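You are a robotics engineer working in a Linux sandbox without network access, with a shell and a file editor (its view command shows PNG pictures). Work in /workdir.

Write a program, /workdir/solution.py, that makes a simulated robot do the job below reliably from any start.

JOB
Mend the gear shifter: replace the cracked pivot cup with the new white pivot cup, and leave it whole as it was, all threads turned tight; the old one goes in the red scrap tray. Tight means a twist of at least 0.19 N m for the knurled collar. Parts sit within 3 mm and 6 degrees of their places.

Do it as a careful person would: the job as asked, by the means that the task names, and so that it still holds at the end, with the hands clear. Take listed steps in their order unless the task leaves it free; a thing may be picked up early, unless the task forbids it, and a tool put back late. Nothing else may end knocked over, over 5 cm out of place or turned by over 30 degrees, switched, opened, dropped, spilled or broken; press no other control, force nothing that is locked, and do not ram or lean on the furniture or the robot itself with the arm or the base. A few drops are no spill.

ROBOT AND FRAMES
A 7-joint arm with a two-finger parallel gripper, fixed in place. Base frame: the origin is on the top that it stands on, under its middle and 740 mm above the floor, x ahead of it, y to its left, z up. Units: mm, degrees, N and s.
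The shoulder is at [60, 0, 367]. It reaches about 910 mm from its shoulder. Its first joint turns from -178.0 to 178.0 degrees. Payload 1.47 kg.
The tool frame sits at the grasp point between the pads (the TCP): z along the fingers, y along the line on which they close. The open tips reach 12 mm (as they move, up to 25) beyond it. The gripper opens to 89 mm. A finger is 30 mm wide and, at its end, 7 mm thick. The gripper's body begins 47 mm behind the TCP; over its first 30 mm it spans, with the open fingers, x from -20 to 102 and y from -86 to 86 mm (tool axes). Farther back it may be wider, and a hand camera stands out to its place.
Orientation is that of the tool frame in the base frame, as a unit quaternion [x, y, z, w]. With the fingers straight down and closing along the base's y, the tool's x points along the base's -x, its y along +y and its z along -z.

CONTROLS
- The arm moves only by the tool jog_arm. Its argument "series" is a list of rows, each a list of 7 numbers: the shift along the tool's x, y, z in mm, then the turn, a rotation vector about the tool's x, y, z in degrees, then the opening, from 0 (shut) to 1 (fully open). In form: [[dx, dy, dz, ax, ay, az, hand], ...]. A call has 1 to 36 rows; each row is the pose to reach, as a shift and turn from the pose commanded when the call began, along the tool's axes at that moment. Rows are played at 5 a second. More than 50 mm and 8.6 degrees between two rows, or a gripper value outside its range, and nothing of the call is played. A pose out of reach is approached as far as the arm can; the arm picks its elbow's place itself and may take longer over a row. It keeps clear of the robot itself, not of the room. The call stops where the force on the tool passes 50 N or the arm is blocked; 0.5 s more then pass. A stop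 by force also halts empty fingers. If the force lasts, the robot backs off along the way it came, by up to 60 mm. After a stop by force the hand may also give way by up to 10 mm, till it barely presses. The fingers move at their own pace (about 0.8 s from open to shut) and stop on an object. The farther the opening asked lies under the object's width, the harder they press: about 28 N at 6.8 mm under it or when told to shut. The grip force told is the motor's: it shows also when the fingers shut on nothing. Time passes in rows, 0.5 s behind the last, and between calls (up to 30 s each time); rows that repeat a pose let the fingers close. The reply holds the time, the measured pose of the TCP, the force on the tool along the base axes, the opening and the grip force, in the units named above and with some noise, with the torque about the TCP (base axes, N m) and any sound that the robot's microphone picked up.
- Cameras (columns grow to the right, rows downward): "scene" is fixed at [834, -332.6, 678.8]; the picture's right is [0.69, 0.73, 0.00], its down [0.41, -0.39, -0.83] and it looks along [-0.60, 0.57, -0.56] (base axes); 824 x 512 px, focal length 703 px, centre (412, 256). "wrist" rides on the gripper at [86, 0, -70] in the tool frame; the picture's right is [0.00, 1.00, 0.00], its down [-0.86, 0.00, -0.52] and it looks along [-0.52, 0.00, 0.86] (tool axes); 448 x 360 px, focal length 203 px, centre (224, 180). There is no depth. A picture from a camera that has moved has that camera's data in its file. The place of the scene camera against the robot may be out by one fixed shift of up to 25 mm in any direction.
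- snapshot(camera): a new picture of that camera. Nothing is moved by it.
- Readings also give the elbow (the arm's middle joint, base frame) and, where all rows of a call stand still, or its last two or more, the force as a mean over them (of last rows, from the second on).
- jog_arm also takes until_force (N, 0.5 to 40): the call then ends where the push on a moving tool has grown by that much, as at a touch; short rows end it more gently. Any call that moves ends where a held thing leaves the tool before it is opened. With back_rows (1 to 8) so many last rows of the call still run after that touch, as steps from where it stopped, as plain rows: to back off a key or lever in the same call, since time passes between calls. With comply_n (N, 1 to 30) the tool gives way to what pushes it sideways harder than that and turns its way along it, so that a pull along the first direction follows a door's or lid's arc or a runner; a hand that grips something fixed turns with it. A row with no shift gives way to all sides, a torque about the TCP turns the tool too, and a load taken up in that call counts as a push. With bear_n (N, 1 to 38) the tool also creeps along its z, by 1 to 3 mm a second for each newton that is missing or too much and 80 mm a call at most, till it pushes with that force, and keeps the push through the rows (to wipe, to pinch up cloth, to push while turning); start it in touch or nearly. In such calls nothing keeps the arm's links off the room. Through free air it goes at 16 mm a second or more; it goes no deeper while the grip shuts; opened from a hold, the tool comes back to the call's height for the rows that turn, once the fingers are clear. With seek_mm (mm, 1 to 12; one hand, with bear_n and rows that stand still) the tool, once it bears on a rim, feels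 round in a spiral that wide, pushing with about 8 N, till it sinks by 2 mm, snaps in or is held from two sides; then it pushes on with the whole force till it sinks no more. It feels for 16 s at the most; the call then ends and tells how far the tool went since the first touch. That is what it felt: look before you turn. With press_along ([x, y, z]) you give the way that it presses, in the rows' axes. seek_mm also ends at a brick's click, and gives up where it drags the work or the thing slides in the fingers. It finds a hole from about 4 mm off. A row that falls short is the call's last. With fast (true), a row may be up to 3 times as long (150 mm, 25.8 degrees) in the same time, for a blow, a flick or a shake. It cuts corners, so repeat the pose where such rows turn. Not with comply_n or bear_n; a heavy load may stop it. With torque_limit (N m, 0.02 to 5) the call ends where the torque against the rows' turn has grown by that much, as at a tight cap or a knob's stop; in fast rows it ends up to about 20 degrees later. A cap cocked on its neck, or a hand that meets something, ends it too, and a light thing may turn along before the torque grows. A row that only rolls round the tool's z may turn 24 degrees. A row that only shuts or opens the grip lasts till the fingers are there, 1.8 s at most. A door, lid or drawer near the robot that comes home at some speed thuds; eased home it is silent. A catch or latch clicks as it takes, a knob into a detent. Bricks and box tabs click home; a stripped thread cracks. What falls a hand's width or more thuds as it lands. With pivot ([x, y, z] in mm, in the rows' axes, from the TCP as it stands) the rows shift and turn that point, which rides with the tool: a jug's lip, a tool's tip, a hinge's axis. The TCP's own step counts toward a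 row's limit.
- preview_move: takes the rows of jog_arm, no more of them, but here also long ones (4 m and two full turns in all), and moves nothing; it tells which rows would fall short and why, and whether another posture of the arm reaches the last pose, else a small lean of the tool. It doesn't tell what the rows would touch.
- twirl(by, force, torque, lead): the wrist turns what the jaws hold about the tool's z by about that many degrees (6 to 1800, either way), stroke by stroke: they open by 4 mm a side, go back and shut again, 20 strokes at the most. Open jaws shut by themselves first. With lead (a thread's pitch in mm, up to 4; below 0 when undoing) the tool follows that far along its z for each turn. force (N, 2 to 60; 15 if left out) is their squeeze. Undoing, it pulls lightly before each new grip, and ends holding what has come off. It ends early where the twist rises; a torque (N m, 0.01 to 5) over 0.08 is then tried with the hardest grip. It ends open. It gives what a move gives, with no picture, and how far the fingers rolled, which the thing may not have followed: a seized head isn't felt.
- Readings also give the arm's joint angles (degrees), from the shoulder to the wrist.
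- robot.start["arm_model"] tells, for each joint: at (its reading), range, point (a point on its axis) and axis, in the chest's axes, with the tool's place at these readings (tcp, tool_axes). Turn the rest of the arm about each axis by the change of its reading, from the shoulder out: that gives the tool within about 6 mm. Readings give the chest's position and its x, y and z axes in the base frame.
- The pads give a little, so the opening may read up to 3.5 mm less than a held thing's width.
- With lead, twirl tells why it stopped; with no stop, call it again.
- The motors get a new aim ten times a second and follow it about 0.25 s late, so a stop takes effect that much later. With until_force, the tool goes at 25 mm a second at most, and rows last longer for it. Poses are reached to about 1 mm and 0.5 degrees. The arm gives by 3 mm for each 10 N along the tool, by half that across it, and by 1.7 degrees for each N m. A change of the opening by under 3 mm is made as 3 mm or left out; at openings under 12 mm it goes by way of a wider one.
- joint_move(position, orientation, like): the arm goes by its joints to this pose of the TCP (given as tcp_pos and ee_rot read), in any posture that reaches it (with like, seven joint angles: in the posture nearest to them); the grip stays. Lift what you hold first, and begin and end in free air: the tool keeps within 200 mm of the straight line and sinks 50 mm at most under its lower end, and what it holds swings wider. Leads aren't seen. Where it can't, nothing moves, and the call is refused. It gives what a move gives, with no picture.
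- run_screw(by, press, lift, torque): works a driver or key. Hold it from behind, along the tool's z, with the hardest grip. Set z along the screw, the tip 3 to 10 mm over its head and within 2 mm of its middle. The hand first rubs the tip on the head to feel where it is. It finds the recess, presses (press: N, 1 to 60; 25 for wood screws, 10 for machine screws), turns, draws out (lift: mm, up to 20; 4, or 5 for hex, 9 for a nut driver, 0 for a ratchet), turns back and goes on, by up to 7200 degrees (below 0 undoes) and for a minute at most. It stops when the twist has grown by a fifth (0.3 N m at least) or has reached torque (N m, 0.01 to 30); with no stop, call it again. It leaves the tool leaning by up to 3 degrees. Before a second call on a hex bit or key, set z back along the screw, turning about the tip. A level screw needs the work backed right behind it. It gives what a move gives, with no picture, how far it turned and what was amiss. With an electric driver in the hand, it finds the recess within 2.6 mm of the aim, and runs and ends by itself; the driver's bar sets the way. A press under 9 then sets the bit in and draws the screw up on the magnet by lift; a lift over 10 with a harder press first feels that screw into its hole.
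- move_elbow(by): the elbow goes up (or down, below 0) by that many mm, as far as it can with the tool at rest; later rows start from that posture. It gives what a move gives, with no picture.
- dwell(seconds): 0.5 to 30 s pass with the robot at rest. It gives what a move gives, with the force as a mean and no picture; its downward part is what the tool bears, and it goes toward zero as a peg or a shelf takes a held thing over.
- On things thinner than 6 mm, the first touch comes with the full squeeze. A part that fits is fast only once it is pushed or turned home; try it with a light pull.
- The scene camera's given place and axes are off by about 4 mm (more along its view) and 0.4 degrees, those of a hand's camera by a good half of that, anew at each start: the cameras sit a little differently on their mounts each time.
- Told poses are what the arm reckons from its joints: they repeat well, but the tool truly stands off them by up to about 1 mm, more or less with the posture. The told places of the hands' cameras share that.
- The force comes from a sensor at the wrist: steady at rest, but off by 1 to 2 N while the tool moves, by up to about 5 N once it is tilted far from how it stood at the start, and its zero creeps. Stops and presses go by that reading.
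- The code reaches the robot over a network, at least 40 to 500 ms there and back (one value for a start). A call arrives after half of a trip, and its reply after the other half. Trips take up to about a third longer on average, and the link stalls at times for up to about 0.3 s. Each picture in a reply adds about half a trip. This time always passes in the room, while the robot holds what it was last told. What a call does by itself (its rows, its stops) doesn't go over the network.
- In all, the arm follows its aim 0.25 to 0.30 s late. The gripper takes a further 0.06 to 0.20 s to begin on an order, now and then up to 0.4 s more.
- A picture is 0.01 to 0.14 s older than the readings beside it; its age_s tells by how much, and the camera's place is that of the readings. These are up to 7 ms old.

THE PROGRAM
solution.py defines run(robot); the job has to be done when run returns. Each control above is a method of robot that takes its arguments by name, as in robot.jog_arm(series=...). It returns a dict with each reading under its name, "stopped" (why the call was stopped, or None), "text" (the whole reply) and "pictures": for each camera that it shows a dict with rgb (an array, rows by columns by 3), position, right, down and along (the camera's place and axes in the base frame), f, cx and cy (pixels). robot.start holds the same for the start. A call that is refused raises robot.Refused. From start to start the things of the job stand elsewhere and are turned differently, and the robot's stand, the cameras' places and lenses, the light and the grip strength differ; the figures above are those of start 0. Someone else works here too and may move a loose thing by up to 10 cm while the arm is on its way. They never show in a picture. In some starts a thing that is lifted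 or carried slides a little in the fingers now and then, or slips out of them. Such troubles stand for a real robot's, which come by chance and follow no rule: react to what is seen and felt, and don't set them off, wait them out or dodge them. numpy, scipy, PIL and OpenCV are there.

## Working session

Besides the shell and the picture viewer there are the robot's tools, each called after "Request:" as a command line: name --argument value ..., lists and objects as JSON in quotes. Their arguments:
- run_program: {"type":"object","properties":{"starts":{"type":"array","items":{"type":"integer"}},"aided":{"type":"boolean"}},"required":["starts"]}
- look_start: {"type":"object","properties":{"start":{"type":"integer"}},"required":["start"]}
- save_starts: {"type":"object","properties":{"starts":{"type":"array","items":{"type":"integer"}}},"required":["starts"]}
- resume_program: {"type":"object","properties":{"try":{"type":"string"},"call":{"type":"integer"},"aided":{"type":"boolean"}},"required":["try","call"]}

Start 0 reads:
time: 0.0
tcp_pos: [447.4, -121.7, 352.9]
ee_rot: [0.0, 1.0, 0.0, 0.001]
force: [0.0, 0.0, 0.0]
wrist_torque: [0.0, 0.0, 0.0]
grip_width: 88.8
grip_force: 0.0
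joint angles: [-104.4, -49.6, 65.3, 123.0, 44.1, 85.0, 125.5]
elbow: [157.8, 191.1, 574.0]
chest position: [-0.1, 0.0, 366.9]
chest axes: [[1.0, 0.0004, 0.0], [-0.0004, 1.0, 0.0], [0.0, 0.0, 1.0]]
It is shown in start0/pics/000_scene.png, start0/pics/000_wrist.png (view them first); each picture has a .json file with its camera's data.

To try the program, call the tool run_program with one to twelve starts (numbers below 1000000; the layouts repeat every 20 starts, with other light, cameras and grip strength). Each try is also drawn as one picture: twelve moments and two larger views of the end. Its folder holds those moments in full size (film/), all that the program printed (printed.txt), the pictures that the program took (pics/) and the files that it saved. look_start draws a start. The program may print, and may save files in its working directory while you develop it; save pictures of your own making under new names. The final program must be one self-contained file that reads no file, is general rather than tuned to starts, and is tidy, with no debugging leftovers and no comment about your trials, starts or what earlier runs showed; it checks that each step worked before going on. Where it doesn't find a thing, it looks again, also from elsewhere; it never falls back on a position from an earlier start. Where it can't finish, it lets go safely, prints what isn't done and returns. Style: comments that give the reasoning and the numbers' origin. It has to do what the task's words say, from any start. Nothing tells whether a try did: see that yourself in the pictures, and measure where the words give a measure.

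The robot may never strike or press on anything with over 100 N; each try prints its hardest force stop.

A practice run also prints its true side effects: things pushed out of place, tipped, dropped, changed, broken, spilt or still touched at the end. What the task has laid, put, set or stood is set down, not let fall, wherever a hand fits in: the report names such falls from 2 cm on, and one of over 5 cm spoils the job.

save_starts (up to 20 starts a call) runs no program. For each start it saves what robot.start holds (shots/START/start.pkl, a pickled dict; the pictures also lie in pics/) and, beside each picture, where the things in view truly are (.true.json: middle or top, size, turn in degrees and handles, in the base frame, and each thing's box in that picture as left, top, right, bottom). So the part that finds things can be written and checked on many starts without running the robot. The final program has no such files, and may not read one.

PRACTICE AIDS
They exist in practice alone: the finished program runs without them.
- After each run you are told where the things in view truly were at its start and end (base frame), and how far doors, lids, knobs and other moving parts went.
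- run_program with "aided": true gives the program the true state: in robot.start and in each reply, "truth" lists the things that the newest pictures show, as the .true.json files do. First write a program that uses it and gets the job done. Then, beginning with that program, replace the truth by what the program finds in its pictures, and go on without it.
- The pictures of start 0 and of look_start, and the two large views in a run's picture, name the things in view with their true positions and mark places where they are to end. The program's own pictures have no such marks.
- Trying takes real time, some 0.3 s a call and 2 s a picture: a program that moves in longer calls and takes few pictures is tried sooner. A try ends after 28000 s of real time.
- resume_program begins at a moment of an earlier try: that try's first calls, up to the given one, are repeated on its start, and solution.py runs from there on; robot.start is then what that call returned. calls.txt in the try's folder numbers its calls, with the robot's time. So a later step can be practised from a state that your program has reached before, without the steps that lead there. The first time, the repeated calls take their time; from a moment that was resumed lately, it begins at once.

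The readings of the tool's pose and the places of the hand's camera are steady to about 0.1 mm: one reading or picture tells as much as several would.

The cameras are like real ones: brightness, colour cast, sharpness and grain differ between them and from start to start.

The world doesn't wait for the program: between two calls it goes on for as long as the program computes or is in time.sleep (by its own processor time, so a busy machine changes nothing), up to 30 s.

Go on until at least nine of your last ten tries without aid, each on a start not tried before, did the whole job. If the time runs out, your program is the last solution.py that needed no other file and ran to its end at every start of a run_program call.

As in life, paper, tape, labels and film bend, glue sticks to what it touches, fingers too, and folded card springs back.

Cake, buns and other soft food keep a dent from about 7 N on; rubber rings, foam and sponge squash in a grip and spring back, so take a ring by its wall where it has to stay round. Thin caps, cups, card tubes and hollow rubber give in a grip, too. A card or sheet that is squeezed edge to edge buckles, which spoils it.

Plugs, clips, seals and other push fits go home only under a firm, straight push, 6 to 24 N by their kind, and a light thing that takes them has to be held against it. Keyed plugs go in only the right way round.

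```bash
cd /workdir; ls -laR . | head -50; cat start0/pics/*.json; nproc; python3 -V
```

```text
.:
total 16
drwxr-xr-x  4 agent agent 4096 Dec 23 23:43 .
drwxr-xr-x 22 root  root  4096 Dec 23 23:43 ..
drwxr-xr-x  2 agent agent 4096 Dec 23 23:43 pics
drwxr-xr-x  3 agent agent 4096 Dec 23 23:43 start0

./pics:
total 8
drwxr-xr-x 2 agent agent 4096 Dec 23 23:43 .
drwxr-xr-x 4 agent agent 4096 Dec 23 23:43 ..

./start0:
total 12
drwxr-xr-x 3 agent agent 4096 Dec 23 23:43 .
drwxr-xr-x 4 agent agent 4096 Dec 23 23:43 ..
drwxr-xr-x 2 agent agent 4096 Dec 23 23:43 pics

./start0/pics:
total 868
drwxr-xr-x 2 agent agent   4096 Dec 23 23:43 .
drwxr-xr-x 3 agent agent   4096 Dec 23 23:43 ..
-rw-r--r-- 1 agent agent    194 Jan  1  1970 000_scene.json
-rw-r--r-- 1 agent agent 616414 Jan  1  1970 000_scene.png
-rw-r--r-- 1 agent agent    191 Jan  1  1970 000_wrist.json
-rw-r--r-- 1 agent agent 249982 Jan  1  1970 000_wrist.png
{"position": [834.0, -332.6, 678.8], "right": [0.685, 0.7286, 0.0], "down": [0.4107, -0.3862, -0.8259], "along": [-0.6017, 0.5658, -0.5638], "f": 703.4, "cx": 412.0, "cy": 256.0, "age_s": 0.015}{"position": [362.7, -121.5, 423.4], "right": [-0.0009, 1.0, -0.0006], "down": [0.8546, 0.0011, 0.5194], "along": [0.5194, 0.0, -0.8546], "f": 202.7, "cx": 224.0, "cy": 180.0, "age_s": 0.035}2
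Python 3.13.15
```

View /workdir/start0/pics/000_scene.png

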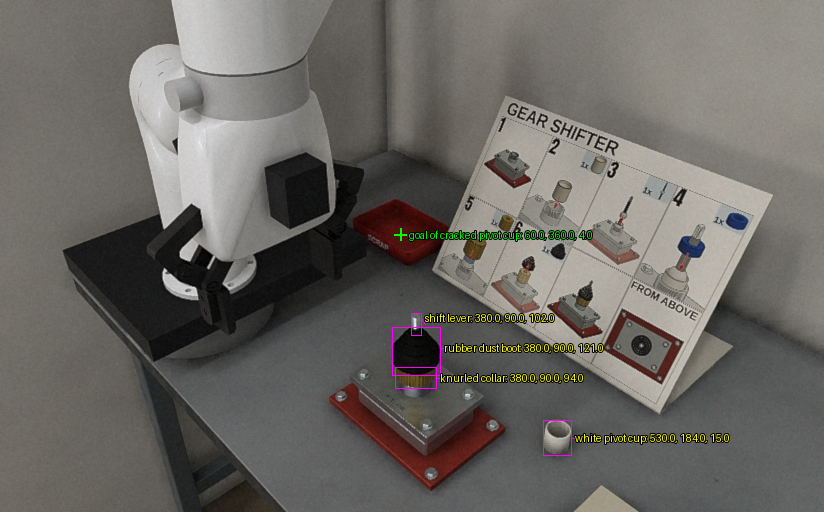

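View /workdir/start0/pics/000_wrist.png

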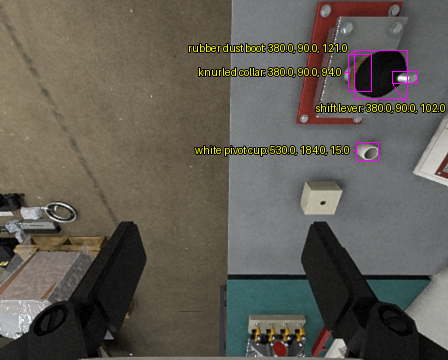

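Request:
save_starts --starts '[0,1,2,3,4,5,6,7,8,9,10,11,12,13,14,15,16,17,18,19]'

```text
shots/0: start.pkl, pics/000_scene.true.json, pics/000_wrist.true.json
shots/1: start.pkl, pics/000_scene.true.json, pics/000_wrist.true.json
shots/2: start.pkl, pics/000_scene.true.json, pics/000_wrist.true.json
shots/3: start.pkl, pics/000_scene.true.json, pics/000_wrist.true.json
shots/4: start.pkl, pics/000_scene.true.json, pics/000_wrist.true.json
shots/5: start.pkl, pics/000_scene.true.json, pics/000_wrist.true.json
shots/6: start.pkl, pics/000_scene.true.json, pics/000_wrist.true.json
shots/7: start.pkl, pics/000_scene.true.json, pics/000_wrist.true.json
shots/8: start.pkl, pics/000_scene.true.json, pics/000_wrist.true.json
shots/9: start.pkl, pics/000_scene.true.json, pics/000_wrist.true.json
shots/10: start.pkl, pics/000_scene.true.json, pics/000_wrist.true.json
shots/11: start.pkl, pics/000_scene.true.json, pics/000_wrist.true.json
shots/12: start.pkl, pics/000_scene.true.json, pics/000_wrist.true.json
shots/13: start.pkl, pics/000_scene.true.json, pics/000_wrist.true.json
shots/14: start.pkl, pics/000_scene.true.json, pics/000_wrist.true.json
shots/15: start.pkl, pics/000_scene.true.json, pics/000_wrist.true.json
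shots/16: start.pkl, pics/000_scene.true.json, pics/000_wrist.true.json
shots/17: start.pkl, pics/000_scene.true.json, pics/000_wrist.true.json
shots/18: start.pkl, pics/000_scene.true.json, pics/000_wrist.true.json
shots/19: start.pkl, pics/000_scene.true.json, pics/000_wrist.true.json
```

```bash
cd /workdir; ls -R shots | head -30; cat shots/0/pics/*.true.json; python3 -c "
import pickle
d=pickle.load(open('shots/0/start.pkl','rb'))
for k,v in d.items():
    if k!='pictures': print(k,v)
"
```

```text
shots:
0
1
10
11
12
13
14
15
16
17
18
19
2
3
4
5
6
7
8
9

shots/0:
pics
start.pkl

shots/0/pics:
000_scene.json
000_scene.png
000_scene.true.json
{"time_s": 0.0, "things": [{"name": "white pivot cup", "centre": [530.0, 184.0, 15.0], "size": [30.0, 30.0, 29.0], "yaw": -166.0, "tilt": 0, "foot_top_z": [0.0, 29.0], "box": [543, 420, 571, 455]}, {"name": "shift lever", "centre": [380.0, 90.0, 102.0], "size": [25.0, 25.0, 128.0], "yaw": 0.0, "tilt": 0, "foot_top_z": [37.0, 166.0], "box": [411, 313, 421, 335]}, {"name": "rubber dust boot", "centre": [380.0, 90.0, 121.0], "size": [57.0, 57.0, 42.0], "yaw": 0.0, "tilt": 0, "foot_top_z": [100.0, 142.0], "box": [392, 327, 440, 375]}, {"name": "knurled collar", "centre": [380.0, 90.0, 94.0], "size": [50.0, 50.0, 36.0], "yaw": 0.0, "tilt": 0, "foot_top_z": [76.0, 112.0], "box": [395, 367, 436, 388]}, {"name": "scrap", "top": [60.0, 360.0, 4.0], "size": [144.0, 104.0], "yaw": 0.0}]}{"time_s": 0.0, "things": [{"name": "white pivot cup", "centre": [530.0, 184.0, 15.0], "size": [30.0, 30.0, 29.0], "yaw": -166.0, "tilt": 0, "foot_top_z": [0.0, 29.0], "box": [356, 142, 378, 160]}, {"name": "shift lever", "centre": [380.0, 90.0, 102.0], "size": [25.0, 25.0, 128.0], "yaw": 0.0, "tilt": 0, "foot_top_z": [37.0, 166.0], "box": [392, 71, 417,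 83]}, {"name": "rubber dust boot", "centre": [380.0, 90.0, 121.0], "size": [57.0, 57.0, 42.0], "yaw": 0.0, "tilt": 0, "foot_top_z": [100.0, 142.0], "box": [354, 50, 407, 98]}, {"name": "knurled collar", "centre": [380.0, 90.0, 94.0], "size": [50.0, 50.0, 36.0], "yaw": 0.0, "tilt": 0, "foot_top_z": [76.0, 112.0], "box": [348, 54, 371, 91]}, {"name": "scrap", "top": [60.0, 360.0, 4.0], "size": [144.0, 104.0], "yaw": 0.0}]}stopped None
text time: 0.0
tcp_pos: [447.4, -121.7, 352.9]
ee_rot: [0.0, 1.0, 0.0, 0.001]
force: [0.0, 0.0, 0.0]
wrist_torque: [0.0, 0.0, 0.0]
grip_width: 88.8
grip_force: 0.0
joint angles: [-104.4, -49.6, 65.3, 123.0, 44.1, 85.0, 125.5]
elbow: [157.8, 191.1, 574.0]
chest position: [-0.1, 0.0, 366.9]
chest axes: [[1.0, 0.0004, 0.0], [-0.0004, 1.0, 0.0], [0.0, 0.0, 1.0]]
time 0.0
tcp_pos [447.4, -121.7, 352.9]
ee_rot [0.0, 1.0, 0.0, 0.001]
force [0.0, 0.0, 0.0]
wrist_torque [0.0, 0.0, 0.0]
grip_width 88.8
grip_force 0.0
joint angles [-104.4, -49.6, 65.3, 123.0, 44.1, 85.0, 125.5]
elbow [157.8, 191.1, 574.0]
chest position [-0.1, 0.0, 366.9]
chest axes [[1.0, 0.0004, 0.0], [-0.0004, 1.0, 0.0], [0.0, 0.0, 1.0]]
arm_model {'at': [-104.35, -49.61, 65.26, 123.04, 44.06, 84.99, 125.45], 'range': [[-175.0, 175.0], [-116.0, 118.0], [-175.0, 175.0], [-3.0, 181.0], [-175.0, 175.0], [-95.0, 178.0], [-175.0, 175.0]], 'point': [[60.0, 0.0, 0.0], [60.0, 0.0, 0.0], [115.3, 216.2, 189.9], [158.0, 190.6, 206.6], [402.7, -60.0, 232.7], [402.7, -60.0, 232.7], [447.0, -121.9, 135.8]], 'axis': [[0.0, 0.0, 1.0], [0.9688, -0.2479, 0.0], [0.1888, 0.7378, 0.648], [0.5513, 0.4664, -0.6917], [0.5783, -0.8113, -0.0861], [0.8144, 0.5804, 0.0016], [0.0021, -0.0002, -1.0]], 'slides': [False, False, False, False, False, False, False], 'tcp': [447.3, -121.9, -14.0], 'tool_axes': [[-1.0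, -0.0004, -0.0021], [-0.0004, 1.0, -0.0002], [0.0021, -0.0002, -1.0]]}
```

```bash
cd /workdir; mkdir -p dev; cat > dev/mont.py <<'E'
import pickle,json,numpy as np
from PIL import Image
for cam,sz,n in (('scene',(618,384),3),('wrist',(448,360),4)):
  for part in (0,1):
    ims=[]
    for s in range(part*10,part*10+10):
        d=pickle.load(open(f'shots/{s}/start.pkl','rb'))
        ims.append(Image.fromarray(d['pictures'][cam]['rgb']).resize(sz))
    W=Image.new('RGB',(sz[0]*n,sz[1]*((9+n)//n)))
    for i,im in enumerate(ims): W.paste(im,(i%n*sz[0],i//n*sz[1]))
    W.save(f'dev/m_{cam}{part}.png')
for s in range(20):
    d=pickle.load(open(f'shots/{s}/start.pkl','rb'))
    T={}
    for c in ('scene','wrist'):
        for t in json.load(open(f'shots/{s}/pics/000_{c}.true.json'))['things']: T[t['name']]=t
    p=d['pictures']['scene']
    print(s,d['tcp_pos'],d['ee_rot'],d['chest position'],p['position'],p['f'],d['pictures']['wrist']['f'],d['joint angles'])
    for k,t in T.items(): print('    ',k,t.get('centre',t.get('top')),t['size'],t['yaw'],t.get('foot_top_z'))
d=pickle.load(open(f'shots/0/start.pkl','rb'))
Image.fromarray(d['pictures']['scene']['rgb']).crop((420,80,790,420)).resize((1480,1360),Image.LANCZOS).save('dev/a.png')
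E
python3 dev/mont.py
```

```text
0 [447.4, -121.7, 352.9] [0.0, 1.0, 0.0, 0.001] [-0.1, 0.0, 366.9] [ 834.  -332.6  678.8] 703.4 202.7 [-104.4, -49.6, 65.3, 123.0, 44.1, 85.0, 125.5]
     white pivot cup [530.0, 184.0, 15.0] [30.0, 30.0, 29.0] -166.0 [0.0, 29.0]
     shift lever [380.0, 90.0, 102.0] [25.0, 25.0, 128.0] 0.0 [37.0, 166.0]
     rubber dust boot [380.0, 90.0, 121.0] [57.0, 57.0, 42.0] 0.0 [100.0, 142.0]
     knurled collar [380.0, 90.0, 94.0] [50.0, 50.0, 36.0] 0.0 [76.0, 112.0]
     scrap [60.0, 360.0, 4.0] [144.0, 104.0] 0.0 None
1 [163.7, 388.8, 307.3] [-0.001, 1.0, 0.001, 0.0] [0.0, -0.1, 367.1] [ 931.6 -396.7 1139.1] 703.4 202.7 [67.9, -11.7, 6.8, 132.7, 1.6, 58.8, -106.4]
     white pivot cup [471.0, 189.0, 15.0] [30.0, 30.0, 29.0] 19.0 [0.0, 29.0]
     shift lever [330.0, 90.0, 102.0] [25.0, 25.0, 128.0] 0.0 [37.0, 166.0]
     rubber dust boot [330.0, 90.0, 121.0] [57.0, 57.0, 42.0] 0.0 [100.0, 142.0]
     knurled collar [330.0, 90.0, 94.0] [50.0, 50.0, 36.0] 0.0 [76.0, 112.0]
     scrap [10.0, 360.0, 4.0] [144.0, 104.0] 0.0 None
     red scrap tray [10.0, 360.0, 15.0] [150.0, 110.0, 30.0] 0.0 [0.0, 30.0]
     leaflet [458.0, 348.0, 133.0] [420.0, 193.0, 265.0] 5.0 [0.0, 265.0]
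2 [256.0, 332.4, 334.6] [0.0, 1.0, 0.0, -0.001] [0.0, -0.1, 366.9] [ 796.2 -200.6  849. ] 665.7 202.7 [51.0, -16.4, 7.7, 132.4, 2.5, 64.0, -122.7]
     white pivot cup [541.0, 140.0, 15.0] [30.0, 30.0, 29.0] 7.0 [0.0, 29.0]
     shift lever [380.0, 40.0, 102.0] [25.0, 25.0, 128.0] 0.0 [37.0, 166.0]
     rubber dust boot [380.0, 40.0, 121.0] [57.0, 57.0, 42.0] 0.0 [100.0, 142.0]
     knurled collar [380.0, 40.0, 94.0] [50.0, 50.0, 36.0] 0.0 [76.0, 112.0]
     scrap [60.0, 310.0, 4.0] [144.0, 104.0] 0.0 None
     leaflet [420.0, 420.0, 133.0] [420.0, 193.0, 265.0] -2.0 [0.0, 265.0]
     red scrap tray [60.0, 310.0, 15.0] [150.0, 110.0, 30.0] 0.0 [0.0, 30.0]
3 [475.7, 31.2, 367.0] [0.0, 1.0, -0.001, 0.0] [0.1, -0.1, 367.1] [ 301.5 -821.1  828.5] 703.4 202.7 [87.0, -38.8, -65.6, 120.2, -35.4, 80.3, -146.0]
     white pivot cup [670.0, -259.0, 15.0] [30.0, 30.0, 29.0] 41.0 [0.0, 29.0]
     shift lever [262.0, -134.0, 102.0] [25.0, 25.0, 128.0] -45.0 [37.0, 166.0]
     rubber dust boot [262.0, -134.0, 121.0] [57.0, 57.0, 42.0] -45.0 [100.0, 142.0]
     knurled collar [262.0, -134.0, 94.0] [50.0, 50.0, 36.0] -45.0 [76.0, 112.0]
     scrap [226.0, 283.0, 4.0] [144.0, 104.0] -45.0 None
     leaflet [510.0, 3.0, 133.0] [420.0, 193.0, 265.0] -49.0 [0.0, 265.0]
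4 [122.6, -510.1, 347.8] [-0.001, 1.0, -0.002, 0.0] [-0.1, 0.0, 366.9] [-350.9 -880.9  688.9] 703.4 202.7 [-80.7, 7.6, -2.4, 104.4, 0.3, 67.9, 96.7]
     white pivot cup [205.0, -513.0, 15.0] [30.0, 30.0, 29.0] 29.0 [0.0, 29.0]
     shift lever [-10.0, -380.0, 102.0] [25.0, 25.0, 128.0] -90.0 [37.0, 166.0]
     rubber dust boot [-10.0, -380.0, 121.0] [57.0, 57.0, 42.0] -90.0 [100.0, 142.0]
     knurled collar [-10.0, -380.0, 94.0] [50.0, 50.0, 36.0] -90.0 [76.0, 112.0]
     scrap [260.0, -60.0, 4.0] [144.0, 104.0] -90.0 None
     leaflet [366.0, -404.0, 133.0] [420.0, 193.0, 265.0] -93.0 [0.0, 265.0]
     lever holder [10.0, -650.0, 20.0] [70.0, 70.0, 40.0] -90.0 [0.0, 40.0]
5 [406.8, -126.5, 329.4] [0.0, 1.0, 0.0, 0.0] [-0.1, 0.2, 366.9] [-150.   361.5  651.5] 703.4 202.7 [-42.8, -20.8, 20.6, 136.0, 8.0, 63.8, 153.1]
     white pivot cup [330.0, 108.0, 15.0] [30.0, 30.0, 29.0] 102.0 [0.0, 29.0]
     shift lever [470.0, 210.0, 102.0] [25.0, 25.0, 128.0] 180.0 [37.0, 166.0]
     rubber dust boot [470.0, 210.0, 121.0] [57.0, 57.0, 42.0] 180.0 [100.0, 142.0]
     knurled collar [470.0, 210.0, 94.0] [50.0, 50.0, 36.0] 180.0 [76.0, 112.0]
     scrap [790.0, -60.0, 4.0] [144.0, 104.0] 180.0 None
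     leaflet [457.0, -132.0, 133.0] [420.0, 193.0, 265.0] -168.0 [0.0, 265.0]
6 [277.5, -369.2, 350.3] [0.001, 1.0, 0.0, 0.0] [-0.1, 0.0, 367.1] [-210.  -855.6  879.5] 678.8 202.7 [-63.5, -8.7, 3.8, 122.4, 0.6, 66.2, 120.1]
     white pivot cup [137.0, -495.0, 15.0] [30.0, 30.0, 29.0] 123.0 [0.0, 29.0]
     shift lever [-10.0, -380.0, 102.0] [25.0, 25.0, 128.0] -90.0 [37.0, 166.0]
     rubber dust boot [-10.0, -380.0, 121.0] [57.0, 57.0, 42.0] -90.0 [100.0, 142.0]
     knurled collar [-10.0, -380.0, 94.0] [50.0, 50.0, 36.0] -90.0 [76.0, 112.0]
     scrap [260.0, -60.0, 4.0] [144.0, 104.0] -90.0 None
     leaflet [312.0, -489.0, 133.0] [420.0, 193.0, 265.0] -89.0 [0.0, 265.0]
7 [343.3, 305.1, 312.3] [0.001, 1.0, 0.0, 0.0] [0.1, -0.1, 367.0] [965.1 322.  925.9] 686.6 202.7 [40.3, -9.1, 6.5, 129.4, 1.1, 59.7, -133.7]
     white pivot cup [227.0, -255.0, 15.0] [30.0, 30.0, 29.0] 160.0 [0.0, 29.0]
     shift lever [470.0, 110.0, 102.0] [25.0, 25.0, 128.0] 180.0 [37.0, 166.0]
     rubber dust boot [470.0, 110.0, 121.0] [57.0, 57.0, 42.0] 180.0 [100.0, 142.0]
     knurled collar [470.0, 110.0, 94.0] [50.0, 50.0, 36.0] 180.0 [76.0, 112.0]
     scrap [790.0, -160.0, 4.0] [144.0, 104.0] 180.0 None
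     lever holder [200.0, 90.0, 20.0] [70.0, 70.0, 40.0] 180.0 [0.0, 40.0]
8 [-88.2, -401.8, 366.2] [0.0, 1.0, 0.0, 0.0] [0.1, -0.1, 367.0] [-502.9 -912.9 1215.9] 703.4 202.7 [-113.9, -9.2, 3.5, 120.4, 0.6, 68.8, 69.3]
     white pivot cup [91.0, -697.0, 15.0] [30.0, 30.0, 29.0] -178.0 [0.0, 29.0]
     shift lever [-10.0, -380.0, 102.0] [25.0, 25.0, 128.0] -90.0 [37.0, 166.0]
     rubber dust boot [-10.0, -380.0, 121.0] [57.0, 57.0, 42.0] -90.0 [100.0, 142.0]
     knurled collar [-10.0, -380.0, 94.0] [50.0, 50.0, 36.0] -90.0 [76.0, 112.0]
     scrap [260.0, -60.0, 4.0] [144.0, 104.0] -90.0 None
     lever holder [10.0, -650.0, 20.0] [70.0, 70.0, 40.0] -90.0 [0.0, 40.0]
9 [269.4, 273.4, 311.9] [-0.001, 1.0, 0.0, 0.0] [-0.0, -0.1, 366.9] [1511.3 -647.7 1059.1] 703.4 202.7 [44.8, -23.7, 7.1, 142.5, 3.3, 61.1, -130.3]
     white pivot cup [606.0, 166.0, 15.0] [30.0, 30.0, 29.0] 135.0 [0.0, 29.0]
     shift lever [330.0, 40.0, 102.0] [25.0, 25.0, 128.0] 0.0 [37.0, 166.0]
     rubber dust boot [330.0, 40.0, 121.0] [57.0, 57.0, 42.0] 0.0 [100.0, 142.0]
     knurled collar [330.0, 40.0, 94.0] [50.0, 50.0, 36.0] 0.0 [76.0, 112.0]
     scrap [10.0, 310.0, 4.0] [144.0, 104.0] 0.0 None
     leaflet [338.0, 416.0, 133.0] [420.0, 193.0, 265.0] 0.0 [0.0, 265.0]
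     red scrap tray [10.0, 310.0, 15.0] [150.0, 110.0, 30.0] 0.0 [0.0, 30.0]
10 [318.3, -301.5, 319.4] [0.0, 1.0, 0.0, 0.0] [-0.1, -0.1, 366.9] [ 338.3 -705.4  750. ] 703.4 202.7 [-54.9, -13.3, 5.2, 132.2, 1.4, 61.1, 129.5]
     white pivot cup [426.0, -86.0, 15.0] [30.0, 30.0, 29.0] -161.0 [0.0, 29.0]
     shift lever [262.0, -134.0, 102.0] [25.0, 25.0, 128.0] -45.0 [37.0, 166.0]
     rubber dust boot [262.0, -134.0, 121.0] [57.0, 57.0, 42.0] -45.0 [100.0, 142.0]
     knurled collar [262.0, -134.0, 94.0] [50.0, 50.0, 36.0] -45.0 [76.0, 112.0]
     lever holder [467.0, -311.0, 20.0] [70.0, 70.0, 40.0] -45.0 [0.0, 40.0]
11 [430.2, -170.8, 303.1] [0.0, 1.0, 0.0, 0.0] [0.1, -0.1, 366.9] [  173.1 -1133.3   829. ] 703.4 202.7 [-44.9, -10.8, 19.3, 132.0, 4.2, 58.3, 151.8]
     white pivot cup [386.0, -110.0, 15.0] [30.0, 30.0, 29.0] 7.0 [0.0, 29.0]
     shift lever [262.0, -134.0, 102.0] [25.0, 25.0, 128.0] -45.0 [37.0, 166.0]
     rubber dust boot [262.0, -134.0, 121.0] [57.0, 57.0, 42.0] -45.0 [100.0, 142.0]
     knurled collar [262.0, -134.0, 94.0] [50.0, 50.0, 36.0] -45.0 [76.0, 112.0]
     scrap [226.0, 283.0, 4.0] [144.0, 104.0] -45.0 None
     leaflet [554.0, -14.0, 133.0] [420.0, 193.0, 265.0] -54.0 [0.0, 265.0]
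     lever holder [467.0, -311.0, 20.0] [70.0, 70.0, 40.0] -45.0 [0.0, 40.0]
12 [411.2, 212.9, 329.5] [0.0, 1.0, 0.0, -0.001] [-0.1, -0.2, 366.8] [ 826.3 -383.6  762.6] 675.2 202.7 [54.3, -12.0, -21.7, 128.4, -5.0, 63.0, -144.6]
     white pivot cup [516.0, 22.0, 15.0] [30.0, 30.0, 29.0] -66.0 [0.0, 29.0]
     shift lever [330.0, -10.0, 102.0] [25.0, 25.0, 128.0] 0.0 [37.0, 166.0]
     rubber dust boot [330.0, -10.0, 121.0] [57.0, 57.0, 42.0] 0.0 [100.0, 142.0]
     knurled collar [330.0, -10.0, 94.0] [50.0, 50.0, 36.0] 0.0 [76.0, 112.0]
     leaflet [454.0, 305.0, 133.0] [420.0, 193.0, 265.0] -10.0 [0.0, 265.0]
     lever holder [600.0, 10.0, 20.0] [70.0, 70.0, 40.0] 0.0 [0.0, 40.0]
13 [410.2, 338.8, 346.8] [0.0, 1.0, 0.0, 0.0] [-0.1, -0.1, 367.1] [ 956.6 -504.1 1104.8] 703.4 202.7 [37.7, 2.6, 6.4, 110.6, -0.3, 66.8, -135.7]
     white pivot cup [543.0, 165.0, 15.0] [30.0, 30.0, 29.0] 179.0 [0.0, 29.0]
     shift lever [380.0, 40.0, 102.0] [25.0, 25.0, 128.0] 0.0 [37.0, 166.0]
     rubber dust boot [380.0, 40.0, 121.0] [57.0, 57.0, 42.0] 0.0 [100.0, 142.0]
     knurled collar [380.0, 40.0, 94.0] [50.0, 50.0, 36.0] 0.0 [76.0, 112.0]
     scrap [60.0, 310.0, 4.0] [144.0, 104.0] 0.0 None
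     leaflet [505.0, 341.0, 133.0] [420.0, 193.0, 265.0] -6.0 [0.0, 265.0]
14 [438.9, 71.2, 370.2] [0.0, 1.0, 0.0, 0.0] [0.1, 0.1, 367.0] [ 345.5 -641.9  876.8] 703.4 202.7 [86.9, -42.7, -58.5, 125.3, -35.7, 82.2, -137.7]
     white pivot cup [739.0, -33.0, 15.0] [30.0, 30.0, 29.0] 51.0 [0.0, 29.0]
     shift lever [262.0, -134.0, 102.0] [25.0, 25.0, 128.0] -45.0 [37.0, 166.0]
     rubber dust boot [262.0, -134.0, 121.0] [57.0, 57.0, 42.0] -45.0 [100.0, 142.0]
     knurled collar [262.0, -134.0, 94.0] [50.0, 50.0, 36.0] -45.0 [76.0, 112.0]
     scrap [226.0, 283.0, 4.0] [144.0, 104.0] -45.0 None
     leaflet [493.0, 88.0, 133.0] [420.0, 193.0, 265.0] -42.0 [0.0, 265.0]
15 [159.8, 399.7, 336.3] [0.0, 1.0, 0.0, 0.0] [-0.1, 0.0, 367.1] [-1467.9   -47.3  1210.6] 703.4 202.7 [70.0, -11.3, 5.6, 127.5, 1.3, 63.8, -105.1]
     white pivot cup [267.0, 133.0, 15.0] [30.0, 30.0, 29.0] -78.0 [0.0, 29.0]
     shift lever [254.0, 410.0, 102.0] [25.0, 25.0, 128.0] -135.0 [37.0, 166.0]
     rubber dust boot [254.0, 410.0, 121.0] [57.0, 57.0, 42.0] -135.0 [100.0, 142.0]
     knurled collar [254.0, 410.0, 94.0] [50.0, 50.0, 36.0] -135.0 [76.0, 112.0]
     scrap [672.0, 446.0, 4.0] [144.0, 104.0] -135.0 None
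     lever holder [78.0, 205.0, 20.0] [70.0, 70.0, 40.0] -135.0 [0.0, 40.0]
16 [-40.1, -477.6, 307.1] [0.0, 1.0, -0.001, 0.0] [-0.1, 0.0, 367.0] [-283.7 -883.3  816.7] 703.4 202.7 [-99.0, 4.5, -2.9, 114.9, 0.2, 60.4, 78.0]
     white pivot cup [95.0, -614.0, 15.0] [30.0, 30.0, 29.0] 98.0 [0.0, 29.0]
     shift lever [-10.0, -380.0, 102.0] [25.0, 25.0, 128.0] -90.0 [37.0, 166.0]
     rubber dust boot [-10.0, -380.0, 121.0] [57.0, 57.0, 42.0] -90.0 [100.0, 142.0]
     knurled collar [-10.0, -380.0, 94.0] [50.0, 50.0, 36.0] -90.0 [76.0, 112.0]
     scrap [260.0, -60.0, 4.0] [144.0, 104.0] -90.0 None
     lever holder [10.0, -650.0, 20.0] [70.0, 70.0, 40.0] -90.0 [0.0, 40.0]
     leaflet [310.0, -400.0, 133.0] [420.0, 193.0, 265.0] -99.0 [0.0, 265.0]
17 [447.5, -20.9, 329.9] [0.0, 1.0, 0.0, 0.001] [0.1, -0.0, 366.9] [  27.6 1521.7 1314. ] 703.4 202.7 [79.1, -49.7, -64.3, 129.2, -44.1, 81.1, -145.8]
     white pivot cup [-6.0, -284.0, 15.0] [30.0, 30.0, 29.0] 104.0 [0.0, 29.0]
     shift lever [481.0, -184.0, 102.0] [25.0, 25.0, 128.0] 135.0 [37.0, 166.0]
     rubber dust boot [481.0, -184.0, 121.0] [57.0, 57.0, 42.0] 135.0 [100.0, 142.0]
     knurled collar [481.0, -184.0, 94.0] [50.0, 50.0, 36.0] 135.0 [76.0, 112.0]
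     scrap [516.0, -601.0, 4.0] [144.0, 104.0] 135.0 None
     lever holder [276.0, -7.0, 20.0] [70.0, 70.0, 40.0] 135.0 [0.0, 40.0]
18 [417.7, -144.2, 338.1] [0.0, 1.0, 0.0, 0.0] [0.1, 0.2, 367.0] [1028.8 -114.1  731.8] 694.0 202.7 [-47.3, -18.0, 23.1, 131.9, 7.7, 64.9, 151.5]
     white pivot cup [376.0, 209.0, 15.0] [30.0, 30.0, 29.0] 114.0 [0.0, 29.0]
     shift lever [380.0, 90.0, 102.0] [25.0, 25.0, 128.0] 0.0 [37.0, 166.0]
     rubber dust boot [380.0, 90.0, 121.0] [57.0, 57.0, 42.0] 0.0 [100.0, 142.0]
     knurled collar [380.0, 90.0, 94.0] [50.0, 50.0, 36.0] 0.0 [76.0, 112.0]
     scrap [60.0, 360.0, 4.0] [144.0, 104.0] 0.0 None
19 [456.6, -75.7, 391.2] [-0.001, 1.0, 0.0, 0.0] [0.0, 0.0, 366.9] [1059.2  -77.9  643. ] 681.1 202.7 [-96.8, -47.2, 61.7, 118.3, 40.2, 89.1, 133.9]
     white pivot cup [606.0, 244.0, 15.0] [30.0, 30.0, 29.0] -68.0 [0.0, 29.0]
     shift lever [380.0, 90.0, 102.0] [25.0, 25.0, 128.0] 0.0 [37.0, 166.0]
     rubber dust boot [380.0, 90.0, 121.0] [57.0, 57.0, 42.0] 0.0 [100.0, 142.0]
     knurled collar [380.0, 90.0, 94.0] [50.0, 50.0, 36.0] 0.0 [76.0, 112.0]
     scrap [60.0, 360.0, 4.0] [144.0, 104.0] 0.0 None
```

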